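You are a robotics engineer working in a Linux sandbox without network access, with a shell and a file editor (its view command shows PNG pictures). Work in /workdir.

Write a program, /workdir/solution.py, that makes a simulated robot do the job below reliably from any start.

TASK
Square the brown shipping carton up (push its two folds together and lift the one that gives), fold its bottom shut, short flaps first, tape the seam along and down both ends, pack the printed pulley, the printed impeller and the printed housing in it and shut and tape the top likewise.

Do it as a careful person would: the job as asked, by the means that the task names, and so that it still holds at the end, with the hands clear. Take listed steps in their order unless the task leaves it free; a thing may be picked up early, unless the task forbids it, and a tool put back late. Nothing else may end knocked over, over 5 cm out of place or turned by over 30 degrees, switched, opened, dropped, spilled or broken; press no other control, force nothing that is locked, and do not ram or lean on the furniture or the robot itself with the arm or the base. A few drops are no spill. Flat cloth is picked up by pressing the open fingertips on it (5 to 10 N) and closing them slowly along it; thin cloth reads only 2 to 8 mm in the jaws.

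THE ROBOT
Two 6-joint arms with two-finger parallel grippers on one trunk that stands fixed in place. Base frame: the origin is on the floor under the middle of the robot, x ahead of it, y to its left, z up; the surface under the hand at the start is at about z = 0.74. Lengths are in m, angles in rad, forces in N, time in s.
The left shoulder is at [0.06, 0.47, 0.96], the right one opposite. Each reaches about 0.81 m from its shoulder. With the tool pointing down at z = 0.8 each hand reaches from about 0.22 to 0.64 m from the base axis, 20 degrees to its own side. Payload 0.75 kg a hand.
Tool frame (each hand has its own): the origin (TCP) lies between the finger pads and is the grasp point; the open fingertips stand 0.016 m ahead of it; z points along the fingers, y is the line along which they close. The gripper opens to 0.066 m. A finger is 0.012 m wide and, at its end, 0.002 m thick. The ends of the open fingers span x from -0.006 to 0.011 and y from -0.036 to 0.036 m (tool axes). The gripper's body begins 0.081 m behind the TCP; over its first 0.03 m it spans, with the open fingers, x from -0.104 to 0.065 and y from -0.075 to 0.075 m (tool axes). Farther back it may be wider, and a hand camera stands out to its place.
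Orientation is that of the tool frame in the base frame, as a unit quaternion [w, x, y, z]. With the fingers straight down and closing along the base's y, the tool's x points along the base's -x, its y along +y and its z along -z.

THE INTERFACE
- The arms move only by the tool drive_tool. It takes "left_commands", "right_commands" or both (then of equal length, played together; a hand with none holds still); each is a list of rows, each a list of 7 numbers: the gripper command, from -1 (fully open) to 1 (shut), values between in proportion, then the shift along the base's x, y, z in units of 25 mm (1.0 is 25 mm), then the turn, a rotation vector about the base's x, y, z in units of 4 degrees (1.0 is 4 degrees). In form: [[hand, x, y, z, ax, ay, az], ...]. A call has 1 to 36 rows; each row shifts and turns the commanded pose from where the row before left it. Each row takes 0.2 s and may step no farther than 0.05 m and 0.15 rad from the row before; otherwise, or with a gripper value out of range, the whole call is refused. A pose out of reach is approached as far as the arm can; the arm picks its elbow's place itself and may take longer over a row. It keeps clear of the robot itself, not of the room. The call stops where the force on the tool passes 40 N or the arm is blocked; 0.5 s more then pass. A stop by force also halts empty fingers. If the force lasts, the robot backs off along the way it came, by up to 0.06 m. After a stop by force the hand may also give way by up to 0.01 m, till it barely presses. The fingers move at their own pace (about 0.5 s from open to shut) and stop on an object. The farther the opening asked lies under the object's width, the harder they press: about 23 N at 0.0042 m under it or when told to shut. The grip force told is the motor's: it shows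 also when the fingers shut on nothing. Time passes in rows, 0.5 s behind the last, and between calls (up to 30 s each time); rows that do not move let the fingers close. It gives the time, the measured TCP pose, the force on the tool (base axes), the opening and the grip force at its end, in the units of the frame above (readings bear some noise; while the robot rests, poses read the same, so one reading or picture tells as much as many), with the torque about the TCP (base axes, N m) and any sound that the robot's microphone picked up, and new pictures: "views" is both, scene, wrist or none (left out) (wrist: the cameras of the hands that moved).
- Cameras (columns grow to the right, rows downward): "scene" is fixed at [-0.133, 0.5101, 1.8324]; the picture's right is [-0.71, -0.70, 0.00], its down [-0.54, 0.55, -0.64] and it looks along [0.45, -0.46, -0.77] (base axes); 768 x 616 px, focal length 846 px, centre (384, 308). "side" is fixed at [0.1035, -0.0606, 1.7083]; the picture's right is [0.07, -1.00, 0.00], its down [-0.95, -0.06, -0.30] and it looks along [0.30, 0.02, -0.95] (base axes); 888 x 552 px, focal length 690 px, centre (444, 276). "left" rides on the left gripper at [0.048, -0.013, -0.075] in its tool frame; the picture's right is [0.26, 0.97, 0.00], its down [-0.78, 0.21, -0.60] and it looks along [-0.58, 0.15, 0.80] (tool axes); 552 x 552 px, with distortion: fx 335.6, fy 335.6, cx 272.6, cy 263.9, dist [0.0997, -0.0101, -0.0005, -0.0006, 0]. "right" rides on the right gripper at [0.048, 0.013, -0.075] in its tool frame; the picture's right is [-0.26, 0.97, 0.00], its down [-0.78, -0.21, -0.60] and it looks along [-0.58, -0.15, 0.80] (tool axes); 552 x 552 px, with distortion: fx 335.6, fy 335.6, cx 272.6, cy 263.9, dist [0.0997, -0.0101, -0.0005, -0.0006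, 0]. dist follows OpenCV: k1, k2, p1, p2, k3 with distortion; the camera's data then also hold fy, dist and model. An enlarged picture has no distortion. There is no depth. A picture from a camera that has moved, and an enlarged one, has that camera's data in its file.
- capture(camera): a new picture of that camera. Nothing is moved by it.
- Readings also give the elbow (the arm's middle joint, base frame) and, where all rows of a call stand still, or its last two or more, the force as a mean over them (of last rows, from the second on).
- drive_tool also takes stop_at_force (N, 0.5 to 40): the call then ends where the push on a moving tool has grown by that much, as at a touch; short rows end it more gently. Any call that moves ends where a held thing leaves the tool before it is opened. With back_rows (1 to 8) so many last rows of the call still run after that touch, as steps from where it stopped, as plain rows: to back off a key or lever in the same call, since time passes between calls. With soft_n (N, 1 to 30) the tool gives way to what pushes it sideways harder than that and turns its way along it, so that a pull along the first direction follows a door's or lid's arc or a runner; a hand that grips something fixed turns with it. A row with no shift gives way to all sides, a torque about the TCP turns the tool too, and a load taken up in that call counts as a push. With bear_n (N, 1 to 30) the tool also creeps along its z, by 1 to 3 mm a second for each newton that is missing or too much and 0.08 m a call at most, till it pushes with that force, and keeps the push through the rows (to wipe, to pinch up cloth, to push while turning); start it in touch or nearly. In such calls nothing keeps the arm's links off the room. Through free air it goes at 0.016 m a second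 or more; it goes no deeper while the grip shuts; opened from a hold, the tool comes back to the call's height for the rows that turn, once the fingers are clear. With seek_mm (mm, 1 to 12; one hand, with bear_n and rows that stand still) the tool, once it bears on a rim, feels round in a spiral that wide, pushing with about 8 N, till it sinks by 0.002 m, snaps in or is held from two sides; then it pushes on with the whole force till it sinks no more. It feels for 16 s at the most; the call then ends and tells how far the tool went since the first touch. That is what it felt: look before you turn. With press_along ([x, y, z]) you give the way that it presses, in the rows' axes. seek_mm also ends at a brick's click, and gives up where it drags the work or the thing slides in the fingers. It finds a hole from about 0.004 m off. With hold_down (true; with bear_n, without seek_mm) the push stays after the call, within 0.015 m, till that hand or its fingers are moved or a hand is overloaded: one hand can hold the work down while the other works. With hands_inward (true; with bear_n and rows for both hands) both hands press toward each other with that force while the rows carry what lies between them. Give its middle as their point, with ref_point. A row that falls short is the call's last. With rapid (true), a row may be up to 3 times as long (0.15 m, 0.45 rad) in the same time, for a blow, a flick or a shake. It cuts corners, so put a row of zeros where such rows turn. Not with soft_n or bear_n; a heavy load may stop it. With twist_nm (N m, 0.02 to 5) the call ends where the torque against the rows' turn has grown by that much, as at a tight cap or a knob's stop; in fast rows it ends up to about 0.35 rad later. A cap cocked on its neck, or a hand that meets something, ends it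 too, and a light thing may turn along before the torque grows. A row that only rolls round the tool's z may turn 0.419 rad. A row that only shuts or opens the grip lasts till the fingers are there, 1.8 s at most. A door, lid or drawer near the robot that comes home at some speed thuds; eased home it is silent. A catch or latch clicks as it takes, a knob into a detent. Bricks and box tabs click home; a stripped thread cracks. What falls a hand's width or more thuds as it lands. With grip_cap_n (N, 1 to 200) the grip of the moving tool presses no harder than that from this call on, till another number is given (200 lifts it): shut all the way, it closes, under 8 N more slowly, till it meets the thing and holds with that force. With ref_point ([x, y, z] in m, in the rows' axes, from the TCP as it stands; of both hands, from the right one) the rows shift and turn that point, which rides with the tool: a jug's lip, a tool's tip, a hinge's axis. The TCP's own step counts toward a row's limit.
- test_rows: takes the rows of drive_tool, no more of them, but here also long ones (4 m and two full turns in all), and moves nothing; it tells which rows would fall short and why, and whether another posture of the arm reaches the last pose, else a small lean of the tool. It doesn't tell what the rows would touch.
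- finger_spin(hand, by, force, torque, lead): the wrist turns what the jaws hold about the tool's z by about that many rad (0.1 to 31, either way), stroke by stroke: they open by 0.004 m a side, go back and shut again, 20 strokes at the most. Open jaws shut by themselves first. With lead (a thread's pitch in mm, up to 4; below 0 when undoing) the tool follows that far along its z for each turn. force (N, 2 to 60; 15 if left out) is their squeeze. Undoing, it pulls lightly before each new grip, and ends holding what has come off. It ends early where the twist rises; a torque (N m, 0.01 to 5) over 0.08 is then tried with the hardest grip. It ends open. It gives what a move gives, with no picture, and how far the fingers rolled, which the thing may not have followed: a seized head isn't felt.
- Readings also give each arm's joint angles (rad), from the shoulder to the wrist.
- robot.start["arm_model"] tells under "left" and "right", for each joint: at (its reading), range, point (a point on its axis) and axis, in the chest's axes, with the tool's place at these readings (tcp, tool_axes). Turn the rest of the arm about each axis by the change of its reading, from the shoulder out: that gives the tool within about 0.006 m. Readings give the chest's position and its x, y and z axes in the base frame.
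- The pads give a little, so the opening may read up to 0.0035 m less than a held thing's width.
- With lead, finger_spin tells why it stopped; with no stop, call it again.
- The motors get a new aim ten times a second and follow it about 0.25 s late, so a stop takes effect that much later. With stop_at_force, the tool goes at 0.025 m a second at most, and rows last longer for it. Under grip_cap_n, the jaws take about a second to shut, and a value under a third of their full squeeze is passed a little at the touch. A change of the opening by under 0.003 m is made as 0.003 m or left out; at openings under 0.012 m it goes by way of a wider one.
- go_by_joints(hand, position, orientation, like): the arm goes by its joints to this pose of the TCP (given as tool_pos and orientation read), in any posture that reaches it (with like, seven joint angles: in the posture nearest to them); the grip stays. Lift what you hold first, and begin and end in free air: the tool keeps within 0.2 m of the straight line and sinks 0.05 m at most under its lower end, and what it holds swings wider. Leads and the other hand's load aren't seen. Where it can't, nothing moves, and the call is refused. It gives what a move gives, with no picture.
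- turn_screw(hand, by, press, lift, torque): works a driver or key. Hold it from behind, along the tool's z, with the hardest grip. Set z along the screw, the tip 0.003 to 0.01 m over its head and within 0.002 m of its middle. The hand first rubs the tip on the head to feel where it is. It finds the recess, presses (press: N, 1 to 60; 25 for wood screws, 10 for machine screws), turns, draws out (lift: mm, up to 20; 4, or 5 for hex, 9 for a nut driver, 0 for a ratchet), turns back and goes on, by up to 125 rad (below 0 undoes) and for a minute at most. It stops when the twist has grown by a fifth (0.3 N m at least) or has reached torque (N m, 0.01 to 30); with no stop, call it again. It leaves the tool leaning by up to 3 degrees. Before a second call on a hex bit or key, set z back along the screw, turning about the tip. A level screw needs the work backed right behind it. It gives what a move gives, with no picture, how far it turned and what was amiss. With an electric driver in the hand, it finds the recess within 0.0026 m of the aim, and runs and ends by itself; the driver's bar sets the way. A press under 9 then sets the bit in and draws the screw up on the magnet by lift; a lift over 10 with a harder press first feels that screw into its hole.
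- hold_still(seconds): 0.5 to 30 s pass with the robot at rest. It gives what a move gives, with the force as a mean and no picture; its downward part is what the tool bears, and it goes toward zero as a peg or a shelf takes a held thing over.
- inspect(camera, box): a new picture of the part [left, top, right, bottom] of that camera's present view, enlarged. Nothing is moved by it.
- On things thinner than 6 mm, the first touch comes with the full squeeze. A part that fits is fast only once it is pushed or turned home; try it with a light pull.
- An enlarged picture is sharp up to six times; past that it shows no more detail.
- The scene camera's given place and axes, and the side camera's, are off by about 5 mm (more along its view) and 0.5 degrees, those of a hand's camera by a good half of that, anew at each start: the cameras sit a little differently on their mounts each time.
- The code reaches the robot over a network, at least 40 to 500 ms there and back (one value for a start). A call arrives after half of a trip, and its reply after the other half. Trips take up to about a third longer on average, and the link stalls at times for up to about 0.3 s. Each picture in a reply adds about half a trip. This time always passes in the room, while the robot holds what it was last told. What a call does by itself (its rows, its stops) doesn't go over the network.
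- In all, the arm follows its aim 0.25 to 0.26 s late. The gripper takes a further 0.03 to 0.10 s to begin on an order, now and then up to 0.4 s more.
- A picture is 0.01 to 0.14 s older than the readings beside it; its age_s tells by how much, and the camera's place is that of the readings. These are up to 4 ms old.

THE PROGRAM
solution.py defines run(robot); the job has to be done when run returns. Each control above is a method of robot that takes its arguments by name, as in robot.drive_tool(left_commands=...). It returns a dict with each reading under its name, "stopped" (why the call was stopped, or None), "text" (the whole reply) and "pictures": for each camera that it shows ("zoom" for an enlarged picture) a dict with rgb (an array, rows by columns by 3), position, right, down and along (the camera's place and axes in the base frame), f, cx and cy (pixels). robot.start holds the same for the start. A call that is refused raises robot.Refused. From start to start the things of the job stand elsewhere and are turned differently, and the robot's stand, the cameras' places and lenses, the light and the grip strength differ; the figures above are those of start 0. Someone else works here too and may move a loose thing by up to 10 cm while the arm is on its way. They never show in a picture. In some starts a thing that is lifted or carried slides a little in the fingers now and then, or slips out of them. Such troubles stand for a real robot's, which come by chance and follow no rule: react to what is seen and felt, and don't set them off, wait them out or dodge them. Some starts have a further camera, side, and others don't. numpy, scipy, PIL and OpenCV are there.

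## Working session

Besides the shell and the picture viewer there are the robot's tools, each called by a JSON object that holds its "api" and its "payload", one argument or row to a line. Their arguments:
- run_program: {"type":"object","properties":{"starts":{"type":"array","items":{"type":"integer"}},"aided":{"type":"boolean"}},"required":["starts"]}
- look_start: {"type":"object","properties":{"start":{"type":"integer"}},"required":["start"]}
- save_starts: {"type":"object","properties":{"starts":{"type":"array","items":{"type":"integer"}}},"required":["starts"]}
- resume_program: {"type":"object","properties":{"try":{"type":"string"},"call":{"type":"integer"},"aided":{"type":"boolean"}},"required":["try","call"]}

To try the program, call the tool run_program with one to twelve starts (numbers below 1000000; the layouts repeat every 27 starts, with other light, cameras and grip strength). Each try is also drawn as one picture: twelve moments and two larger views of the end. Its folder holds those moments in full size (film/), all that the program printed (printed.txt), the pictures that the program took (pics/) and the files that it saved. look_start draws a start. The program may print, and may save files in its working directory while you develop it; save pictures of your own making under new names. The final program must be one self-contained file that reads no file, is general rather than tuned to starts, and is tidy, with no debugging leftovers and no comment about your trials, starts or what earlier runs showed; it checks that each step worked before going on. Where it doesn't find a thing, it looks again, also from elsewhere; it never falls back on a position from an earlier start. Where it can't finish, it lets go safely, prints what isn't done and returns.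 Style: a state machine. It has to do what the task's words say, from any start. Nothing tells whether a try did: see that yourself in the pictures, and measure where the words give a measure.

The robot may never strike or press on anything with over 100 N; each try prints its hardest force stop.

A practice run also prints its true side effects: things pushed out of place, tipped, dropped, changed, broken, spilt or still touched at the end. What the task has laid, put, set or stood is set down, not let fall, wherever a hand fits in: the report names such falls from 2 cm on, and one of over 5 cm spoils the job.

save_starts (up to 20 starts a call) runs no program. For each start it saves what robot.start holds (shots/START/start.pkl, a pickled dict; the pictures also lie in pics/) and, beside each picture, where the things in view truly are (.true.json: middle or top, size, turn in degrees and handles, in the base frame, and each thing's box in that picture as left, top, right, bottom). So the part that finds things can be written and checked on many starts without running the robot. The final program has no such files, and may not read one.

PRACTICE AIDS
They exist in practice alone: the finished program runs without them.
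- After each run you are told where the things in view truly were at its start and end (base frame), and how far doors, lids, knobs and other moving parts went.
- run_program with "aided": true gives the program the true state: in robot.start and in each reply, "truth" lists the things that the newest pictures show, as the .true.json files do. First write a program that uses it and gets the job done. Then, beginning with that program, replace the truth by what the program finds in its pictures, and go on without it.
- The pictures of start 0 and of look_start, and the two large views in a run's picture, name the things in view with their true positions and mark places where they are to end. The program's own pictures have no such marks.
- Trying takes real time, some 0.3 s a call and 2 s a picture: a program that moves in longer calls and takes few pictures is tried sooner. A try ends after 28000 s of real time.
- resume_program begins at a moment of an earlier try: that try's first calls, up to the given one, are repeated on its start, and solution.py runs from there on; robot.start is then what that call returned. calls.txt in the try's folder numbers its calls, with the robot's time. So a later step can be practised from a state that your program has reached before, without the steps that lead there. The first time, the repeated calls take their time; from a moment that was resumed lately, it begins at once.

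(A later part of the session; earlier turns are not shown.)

```bash
cd /workdir && wc -l src/*.py dev/*.py
```

```text
   200 src/10_geo.py
   229 src/20_arms.py
   247 src/30_cams.py
    98 src/40_carton.py
   263 src/50_sight.py
    71 src/60_ground.py
   897 src/70_job.py
    54 dev/a1.py
    33 dev/a2.py
    13 dev/a3.py
    27 dev/a4.py
    19 dev/a5.py
    10 dev/a6.py
     8 dev/a7.py
     5 dev/a8.py
    68 dev/base.py
    23 dev/cal.py
    26 dev/cam.py
    57 dev/cm.py
    11 dev/dbg.py
    91 dev/dry.py
    28 dev/e1.py
   117 dev/e10.py
    11 dev/e11.py
    38 dev/e12.py
    73 dev/e13.py
    25 dev/e14.py
    12 dev/e15.py
    21 dev/e2.py
    18 dev/e3.py
    18 dev/e4.py
    20 dev/e5.py
    24 dev/e6.py
    26 dev/e7.py
    39 dev/e8.py
    18 dev/e9.py
     5 dev/ed.py
     7 dev/eg.py
    22 dev/ev.py
   112 dev/h.py
   178 dev/j.py
    23 dev/k1.py
    28 dev/kin.py
    24 dev/km.py
    31 dev/km2.py
    36 dev/km3.py
    10 dev/lg.py
    34 dev/lib.py
    14 dev/moved.py
    20 dev/old.py
    21 dev/r1.py
     9 dev/shots.py
    13 dev/snd.py
     7 dev/sv.py
     9 dev/t.py
    10 dev/ties.py
    24 dev/ties2.py
    14 dev/w.py
     3 dev/x.py
  3592 total
```

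```bash
cd /workdir && cat src/10_geo.py src/20_arms.py
```

```text
import itertools
import math
from collections import Counter

import cv2
import numpy as np
from scipy.optimize import least_squares
from scipy.spatial.distance import cdist
from scipy.spatial.transform import Rotation

# ---------------------------------------------------------------- geometry

TABLE = 0.74
TIP = 0.016  # from the grasp point to the fingertips
HANDS = ("left", "right")
SIDE, OTHER = {"left": 1.0, "right": -1.0}, {"left": "right", "right": "left"}
rad, deg = math.radians, math.degrees


def vec(*a):
    return np.array(a, float)


EX, EY, EZ = np.eye(3)


def norm(v):
    return float(np.linalg.norm(v))


def unit(v):
    return np.asarray(v, float) / norm(v)


def turn(v):
    """Rotation matrix of a rotation vector."""
    return cv2.Rodrigues(np.asarray(v, float))[0]


def turn_of(R):
    """Rotation vector of a rotation matrix."""
    return Rotation.from_matrix(R).as_rotvec()


def heading(a):
    return vec(math.cos(a), math.sin(a), 0)


def bearing(v):
    return math.atan2(v[1], v[0])


def level(v):
    return vec(v[0], v[1], 0)


def wrap(a, period=2 * math.pi):
    return (a + period / 2) % period - period / 2


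def axes(z, x=None, y=None):
    """Tool axes with the fingers along z, and x or y as near as can be to the one given."""
    z = unit(z)
    x = np.cross(y, z) if x is None else np.asarray(x, float)
    x = unit(x - z * (x @ z))
    return np.column_stack([x, np.cross(z, x), z])


def slanted(toward, dip):
    """The direction that points along a level vector and dips by so many degrees."""
    return unit(toward) * math.cos(rad(dip)) - EZ * math.sin(rad(dip))


class Pose:
    """A place and three axes."""

    def __init__(self, p, R):
        self.p, self.R = np.asarray(p, float), np.asarray(R, float)

    def __matmul__(self, other):
        if isinstance(other, Pose):
            return Pose(self.p + self.R @ other.p, self.R @ other.R)
        return self.p + np.asarray(other, float) @ self.R.T

    def __add__(self, shift):
        return Pose(self.p + shift, self.R)

    def __sub__(self, shift):
        return Pose(self.p - shift, self.R)

    def inverse(self):
        return Pose(-self.R.T @ self.p, self.R.T)

    def about(self, centre, rotvec):
        S = turn(rotvec)
        return Pose(centre + S @ (self.p - centre), S @ self.R)

    def toward(self, other, t):
        return Pose(self.p + t * (other.p - self.p), turn(t * turn_of(other.R @ self.R.T)) @ self.R)

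    def apart(self, other):
        return norm(other.p - self.p), norm(turn_of(other.R @ self.R.T))


def nudge(values):
    """A small motion, given as a shift and a rotation vector in one row."""
    return Pose(values[:3], turn(values[3:]))


STILL = nudge(np.zeros(6))


class Trouble(Exception):
    """A step did not work out."""


# -------------------------------------------------------------- kinematics

SHOULDER = {hand: vec(0.06, 0.47 * SIDE[hand], 0.96) for hand in HANDS}
UPPER_ARM, ELBOW_SET, FOREARM, WRIST = math.hypot(0.3, 0.06), math.atan2(0.06, 0.3), 0.3, 0.2
JOINT_RANGE = np.array([[-3.05, 3.05], [-1.81, 1.22], [0.035, 3.10], [-3.05, 3.05], [-1.83, 2.19], [-3.05, 3.05]])
FLANGE = np.array([[0, 0, 1.0], [0, 1, 0], [-1, 0, 0]])


def links(hand, q):
    """The tool's pose, the elbow and the wrist at these joint angles."""
    s = -SIDE[hand]
    waist = turn(EZ * s * q[0])
    elbow = SHOULDER[hand] + waist @ turn(EY * (q[1] + ELBOW_SET)) @ EZ * UPPER_ARM
    forearm = waist @ turn(EY * (q[1] + q[2] - math.pi / 2))
    wrist = elbow + forearm @ EX * FOREARM
    tool = forearm @ turn(EX * s * q[3]) @ turn(EY * q[4]) @ turn(EX * s * q[5])
    return Pose(wrist + tool @ EX * WRIST, tool @ FLANGE), elbow, wrist


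def forward(hand, q):
    return links(hand, q)[0]


def inverse(hand, pose, margin=0.0):
    """Joint angles for a pose (elbow up, wrist bent forward), or None if out of reach."""
    s = -SIDE[hand]
    d = pose.p - pose.R[:, 2] * WRIST - SHOULDER[hand]
    span, out = norm(d), math.hypot(d[0], d[1])
    c = (UPPER_ARM ** 2 + span ** 2 - FOREARM ** 2) / (2 * UPPER_ARM * span)
    if abs(c) > 1:
        return None
    waist, lean = math.atan2(d[1], d[0]), math.atan2(out, d[2]) - math.acos(c)
    dip = math.atan2(UPPER_ARM * math.cos(lean) - d[2], out - UPPER_ARM * math.sin(lean))
    M = (turn(EZ * waist) @ turn(EY * dip)).T @ pose.R @ FLANGE.T
    q = vec(s * waist, lean - ELBOW_SET, dip - lean + ELBOW_SET + math.pi / 2, s * math.atan2(M[1, 0], -M[2, 0]),
            math.acos(np.clip(M[0, 0], -1, 1)), s * math.atan2(M[0, 1], M[0, 2]))
    inside = (q > JOINT_RANGE[:, 0] + margin).all() and (q < JOINT_RANGE[:, 1] - margin).all()
    return q if inside and q[4] > margin else None


def ease(hand, path):
    """How far, in rad, the arm stays from its limits, from full stretch and from a straight wrist along a path."""
    track = [inverse(hand, pose) for pose in path]
    if any(q is None for q in track) or np.abs(np.diff(track, axis=0)).max(initial=0) > 1.2:
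        return -1.0
    q = np.array(track)
    return min((q - JOINT_RANGE[:, 0]).min(), (JOINT_RANGE[:, 1] - q).min(), q[:, 4].min() - 0.25, q[:, 2].min() / 2 - 0.25)


def above(hand, pose, height):
    """The pose raised by so much, or by as much of it as the arm reaches with ease."""
    return next((pose + EZ * h for h in np.linspace(height, 0, 9) if ease(hand, [pose + EZ * h]) > 0), pose)


def tip_at(point, R, corner=(0, 0, 0)):
    """The pose with these axes that has the fingertip, or a corner so far beside it, at the point."""
    return Pose(point - R @ (EZ * TIP + corner), R)


def leaning(toward, dip):
    """Tool axes that point along a level vector and dip, with the jaws level and the camera on the underside."""
    return axes(slanted(toward, dip), y=np.cross(EZ, toward))


def block(us, vs, zs):
    return np.array([[u, v, z] for u in us for v in vs for z in zs])


def hand_solids(gap):
    """Convex solids in the tool's axes: the two fingers, their rail, the two boxes on it and the wrist."""
    cuts = (TIP, 0.006, 0.002), (0, 0.008, 0.01), (-0.045, 0.025, 0.033)
    fingers = [np.concatenate([block((-half, half), (side * gap / 2, side * (gap / 2 + thick)), [z]) for z, half, thick in cuts])
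               for side in (1, -1)]
    return fingers + [block((-0.022, 0.022), (-0.078, 0, 0.078), (-0.075, -0.11)), block((0.035, 0.065), (-0.03, 0.03), (-0.07, -0.1)),
                      block((-0.11, -0.05), (-0.021, 0.021), (-0.085, -0.14)), block((-0.03, 0.03), (-0.03, 0.03), (-0.045, -0.2))]


def arm_solids(hand, q, gap):
    """The hand and the forearm as convex solids in the base frame."""
    tool, elbow, wrist = links(hand, q)
    cube = block(*[(-0.04, 0.04)] * 3)
    return [tool @ solid for solid in hand_solids(gap)] + [np.concatenate([wrist + cube, elbow + cube])]


# -------------------------------------------------------------------- arms

OPEN, SHUT = -1.0, 1.0
ROW_SHIFT, ROW_TURN, ROWS = 0.045, 0.14, 36
DRAG = np.radians([0.2, 0.65, 0.6, 0.2, 0.25, 0.3])  # how far friction keeps each joint behind its command
STIFFNESS = vec(70, 280, 260, 22, 65, 13)  # of the joints, N m a rad
ARCHES = [vec(out, up, 0, 0, 0, 0) for out, up in  # of the waist and the shoulder
          ((0, 0), (0, 0.12), (0.12, 0), (0.1, 0.12), (0, 0.25), (0.25, 0), (0.2, 0.25), (0, 0.4), (0.3, 0.4))]
SAG = 9.0  # the arm hangs under its command as if this force pulled at the wrist


def opening(width):
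    """The gripper command for this gap between the fingers."""
    return 1 - 2 * min(width / 0.066, 1)


def torques(hand, q, push, contact, weight, centre):
    """The joint torques that hold up the arm and a weight and make the contact point push with this force."""
    def work(q):
        tool, _, wrist = links(hand, q)
        return (tool @ contact) @ push + (tool @ centre)[2] * weight + tool.p[2] + SAG * wrist[2]

    here = work(q)
    return vec(*((work(q + step) - here) / 1e-5 for step in np.eye(6) * 1e-5))


class Arms:
    """Moves the hands to true poses, making up for the errors of the arms' stands and joints, their give and friction."""

    def __init__(self, robot, crowding):
        self.robot, self.reading, self.crowding = robot, robot.start, crowding
        self.zero, self.stand = {hand: np.zeros(6) for hand in HANDS}, {hand: STILL for hand in HANDS}
        self.grip = {hand: OPEN if self.gap(hand) > 0.06 else SHUT for hand in HANDS}
        self.sent, self.aim, self.lead, self.trim, self.push = {}, {}, {}, {}, {}
        self.contact = {hand: EZ * TIP for hand in HANDS}
        self.load = {hand: (0.0, np.zeros(3)) for hand in HANDS}
        for hand in HANDS:
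            self.restart(hand)

    def restart(self, hand):
        """The robot's command has fallen back to about where the hand is."""
        self.sent[hand], self.aim[hand] = self.told_pose(hand), self.joints(hand)
        self.lead[hand], self.trim[hand], self.push[hand] = np.zeros(6), np.zeros(6), np.zeros(3)

    def give(self, hand):
        return torques(hand, self.aim[hand], self.push[hand], self.contact[hand], *self.load[hand]) / STIFFNESS

    def command(self, hand):
        """The pose to ask for, so that the joints get to their aim and the hand pushes as it should."""
        return forward(hand, self.aim[hand] - self.zero[hand] + self.lead[hand] + self.trim[hand] + self.give(hand))

    def advance(self, hand, q, push):
        """Takes a new aim and push. Friction works against the way in which either changes."""
        step, give = q - self.aim[hand], self.give(hand)
        self.aim[hand], self.push[hand] = q, push
        self.lead[hand] = np.clip(self.lead[hand] + 4 * step + self.give(hand) - give, -DRAG, DRAG)
        self.trim[hand] = self.trim[hand] * math.exp(-norm(step) / 0.7)

    def anchor(self, hand, q):
        """Goes to these joint angles by an absolute command, so that later steps count from a known pose."""
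        self.restart(hand)
        self.aim[hand] = q
        pose = self.command(hand)
        x, y, z, w = Rotation.from_matrix(pose.R).as_quat().tolist()
        self.reading = self.robot.go_by_joints(hand=hand, position=pose.p.tolist(), orientation=[w, x, y, z],
                                               like=np.insert(q - self.zero[hand], 2, 0).tolist())
        self.sent[hand] = pose
        self.check([hand])

    def check(self, hands):
        fault = self.reading["stopped"] or next((key for key in self.reading if "out of reach" in key), None)
        if fault:
            for hand in hands:
                self.restart(hand)
            raise Trouble(fault)

    def heard(self, sound):
        return sound in str(self.reading.get("heard"))

    def set_errors(self, hand, zero, stand):
        self.aim[hand] = self.aim[hand] + zero - self.zero[hand]
        self.zero[hand], self.stand[hand] = zero, stand

    def told_pose(self, hand):
        w, x, y, z = self.reading[hand + "_orientation"]
        return Pose(self.reading[hand + "_tool_pos"], Rotation.from_quat([x, y, z, w]).as_matrix())

    def told_joints(self, hand):
        return np.delete(np.array(self.reading[hand + "_joint angles"], float), 2)

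    def joints(self, hand):
        return self.told_joints(hand) + self.zero[hand]

    def pose(self, hand):
        return self.stand[hand] @ forward(hand, self.joints(hand))

    def goal(self, hand):
        return self.stand[hand] @ forward(hand, self.aim[hand])

    def miss(self, hand):
        """How far the hand stands from its goal."""
        return self.pose(hand).p - self.goal(hand).p

    def gap(self, hand):
        return self.reading[hand + "_finger_gap"]

    def solve(self, hand, pose):
        q = inverse(hand, self.stand[hand].inverse() @ pose)
        if q is None:
            raise Trouble("the %s hand cannot reach %s" % (hand, np.round(pose.p, 3)))
        return q

    def play(self, tracks, push=None, rest=0, **options):
        """Plays lists of joint angles, one a row, while the pushes change to those given."""
        moving = max(len(track) for track in tracks.values())
        ramps = {hand: (push or {}).get(hand, self.push[hand]) for hand in tracks}
        ramps = {hand: ramp if np.ndim(ramp) == 2 else np.linspace(self.push[hand], ramp, moving + 1)[1:]
                 for hand, ramp in ramps.items()}
        for first in range(0, moving + rest, ROWS):
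            commands = {}
            for hand, track in tracks.items():
                rows = commands[hand + "_commands"] = []
                for i in range(first, min(moving + rest, first + ROWS)):
                    self.advance(hand, track[min(i, len(track) - 1)], ramps[hand][min(i, moving - 1)])
                    was, now = self.sent[hand], self.command(hand)
                    shift, angle = was.apart(now)
                    self.sent[hand] = now = was.toward(now, 1 / max(1, shift / 0.0495, angle / 0.149))
                    rows.append([self.grip[hand], *((now.p - was.p) / 0.025).tolist(),
                                 *(turn_of(now.R @ was.R.T) / rad(4)).tolist()])
            self.reading = self.robot.drive_tool(**commands, **options)
            self.check(tracks)

    def follow(self, paths, step=ROW_SHIFT, twist=ROW_TURN, pushes=None, **options):
        """The hands pass through their lists of poses together, on straight lines, with a push for each pose."""
        last = {hand: self.goal(hand) for hand in paths}
        tracks, ramps = {hand: [] for hand in paths}, {hand: [self.push[hand]] for hand in pushes or ()}
        for i in range(max(len(path) for path in paths.values())):
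            goals = {hand: path[min(i, len(path) - 1)] for hand, path in paths.items()}
            spans = [last[hand].apart(goals[hand]) for hand in paths]
            count = max(1, *(math.ceil(max(shift / step, angle / twist)) for shift, angle in spans))
            for count in (count, 2 * count, 3 * count):  # near a straight wrist the joints need more time
                legs = {hand: [self.solve(hand, last[hand].toward(goals[hand], k / count)) for k in range(count + 1)]
                        for hand in paths}
                if np.abs(np.diff(list(legs.values()), axis=1)).max() < 0.3:
                    break
            for hand in paths:
                tracks[hand] += legs[hand][1:]
            for hand, ramp in ramps.items():
                ramp += list(np.linspace(ramp[-1], pushes[hand][i], count + 1)[1:])
            last = goals
        if pushes:
            options["push"] = {hand: ramp[1:] for hand, ramp in ramps.items()}
        self.play(tracks, **options)

    def move(self, goals, **options):
        self.follow({hand: [goal] for hand, goal in goals.items()}, **options)

    def shift(self, shifts, **options):
        self.move({hand: self.goal(hand) + shift for hand, shift in shifts.items()}, **options)

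    def route(self, hand, goal, beside):
        """A way by the joints while the other hand takes the way beside it; it arches where it would pass near things."""
        start, end = self.aim[hand], self.solve(hand, goal) if isinstance(goal, Pose) else goal
        crowding, ts, options = self.crowding(hand), np.linspace(0, 1, len(beside))[:, None], []
        for arch in ARCHES:
            way = np.clip(start + ts * (end - start) - np.sin(ts * math.pi) * arch, *JOINT_RANGE.T)
            cost = sum(crowding(forward(hand, q), forward(OTHER[hand], other)) for q, other in zip(way[1:-1], beside[1:-1]))
            options.append((cost + 0.01 * norm(arch), way))
            if cost < 0.001 or norm(end - start) < 0.05:
                break
        return min(options, key=lambda option: option[0])[1]

    def swing(self, goals, **options):
        """The hands go to poses, or to joint angles, by their joints."""
        ways, effort = {hand: np.tile(self.aim[hand], (21, 1)) for hand in HANDS}, np.full(20, 1e-6)
        for hand in list(goals) * len(goals):
            ways[hand] = self.route(hand, goals[hand], ways[OTHER[hand]])
        for hand in goals:
            poses = [forward(hand, q) for q in ways[hand]]
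            spans = np.array([a.apart(b) for a, b in zip(poses, poses[1:])]) / (ROW_SHIFT, ROW_TURN)
            effort = np.column_stack([effort, spans, np.abs(np.diff(ways[hand], axis=0)) / 0.2]).max(1)
        spent = np.cumsum([0, *effort])
        marks = np.linspace(0, spent[-1], math.ceil(spent[-1]) + 1)[1:]
        self.play({hand: np.column_stack([np.interp(marks, spent, angles) for angles in ways[hand].T]) for hand in goals},
                  **options)

    def descend(self, goals, height, **options):
        """The hands swing to places above their goals and come straight down."""
        self.swing({hand: above(hand, goal, height) for hand, goal in goals.items()})
        self.move(goals, **options)

    def rise(self, hands, height, **options):
        self.move({hand: above(hand, self.goal(hand), height) for hand in hands}, **options)

    def press(self, push, rows=4, **options):
        """The hands keep their aims and change how they push."""
        self.play({hand: [self.aim[hand]] * rows for hand in push}, push=push, **options)

    def bear_down(self, forces, rounds=6):
        """The hands go down until they bear on something with these forces. Gives how far above their aims that is."""
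        before = {hand: self.goal(hand).p[2] for hand in forces}
        self.press({hand: self.push[hand] * (1, 1, 0) - EZ * force for hand, force in forces.items()})
        for _ in range(rounds):
            shifts = {hand: EZ * self.miss(hand)[2] for hand in forces if abs(self.miss(hand)[2]) > 0.001}
            if not shifts:
                break
            self.shift(shifts)
        return {hand: EZ * (self.pose(hand).p[2] - before[hand]) for hand in forces}

    def set_grip(self, grips, **options):
        self.grip.update(grips)
        self.play({hand: [self.aim[hand]] * 2 for hand in grips}, **options)

    def settle(self, hands, within=0.0015, tries=3):
        """Corrects what is left of the joints' errors, in free air; what that takes against friction is not kept."""
        kept = {hand: self.trim[hand] + self.aim[hand] - self.joints(hand) for hand in hands}
        for _ in range(tries):
            off = [hand for hand in hands if norm(self.miss(hand)) > within]
            if not off:
                break
            for hand in off:
                error = self.aim[hand] - self.joints(hand)
                error[np.abs(error) < rad(0.1)] = 0
                self.trim[hand] = self.trim[hand] + error
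                self.lead[hand] = np.where(error * self.lead[hand] < 0, 0.5 * DRAG * np.sign(error), self.lead[hand])
            self.play({hand: [self.aim[hand]] for hand in off})
        self.trim.update(kept)
```

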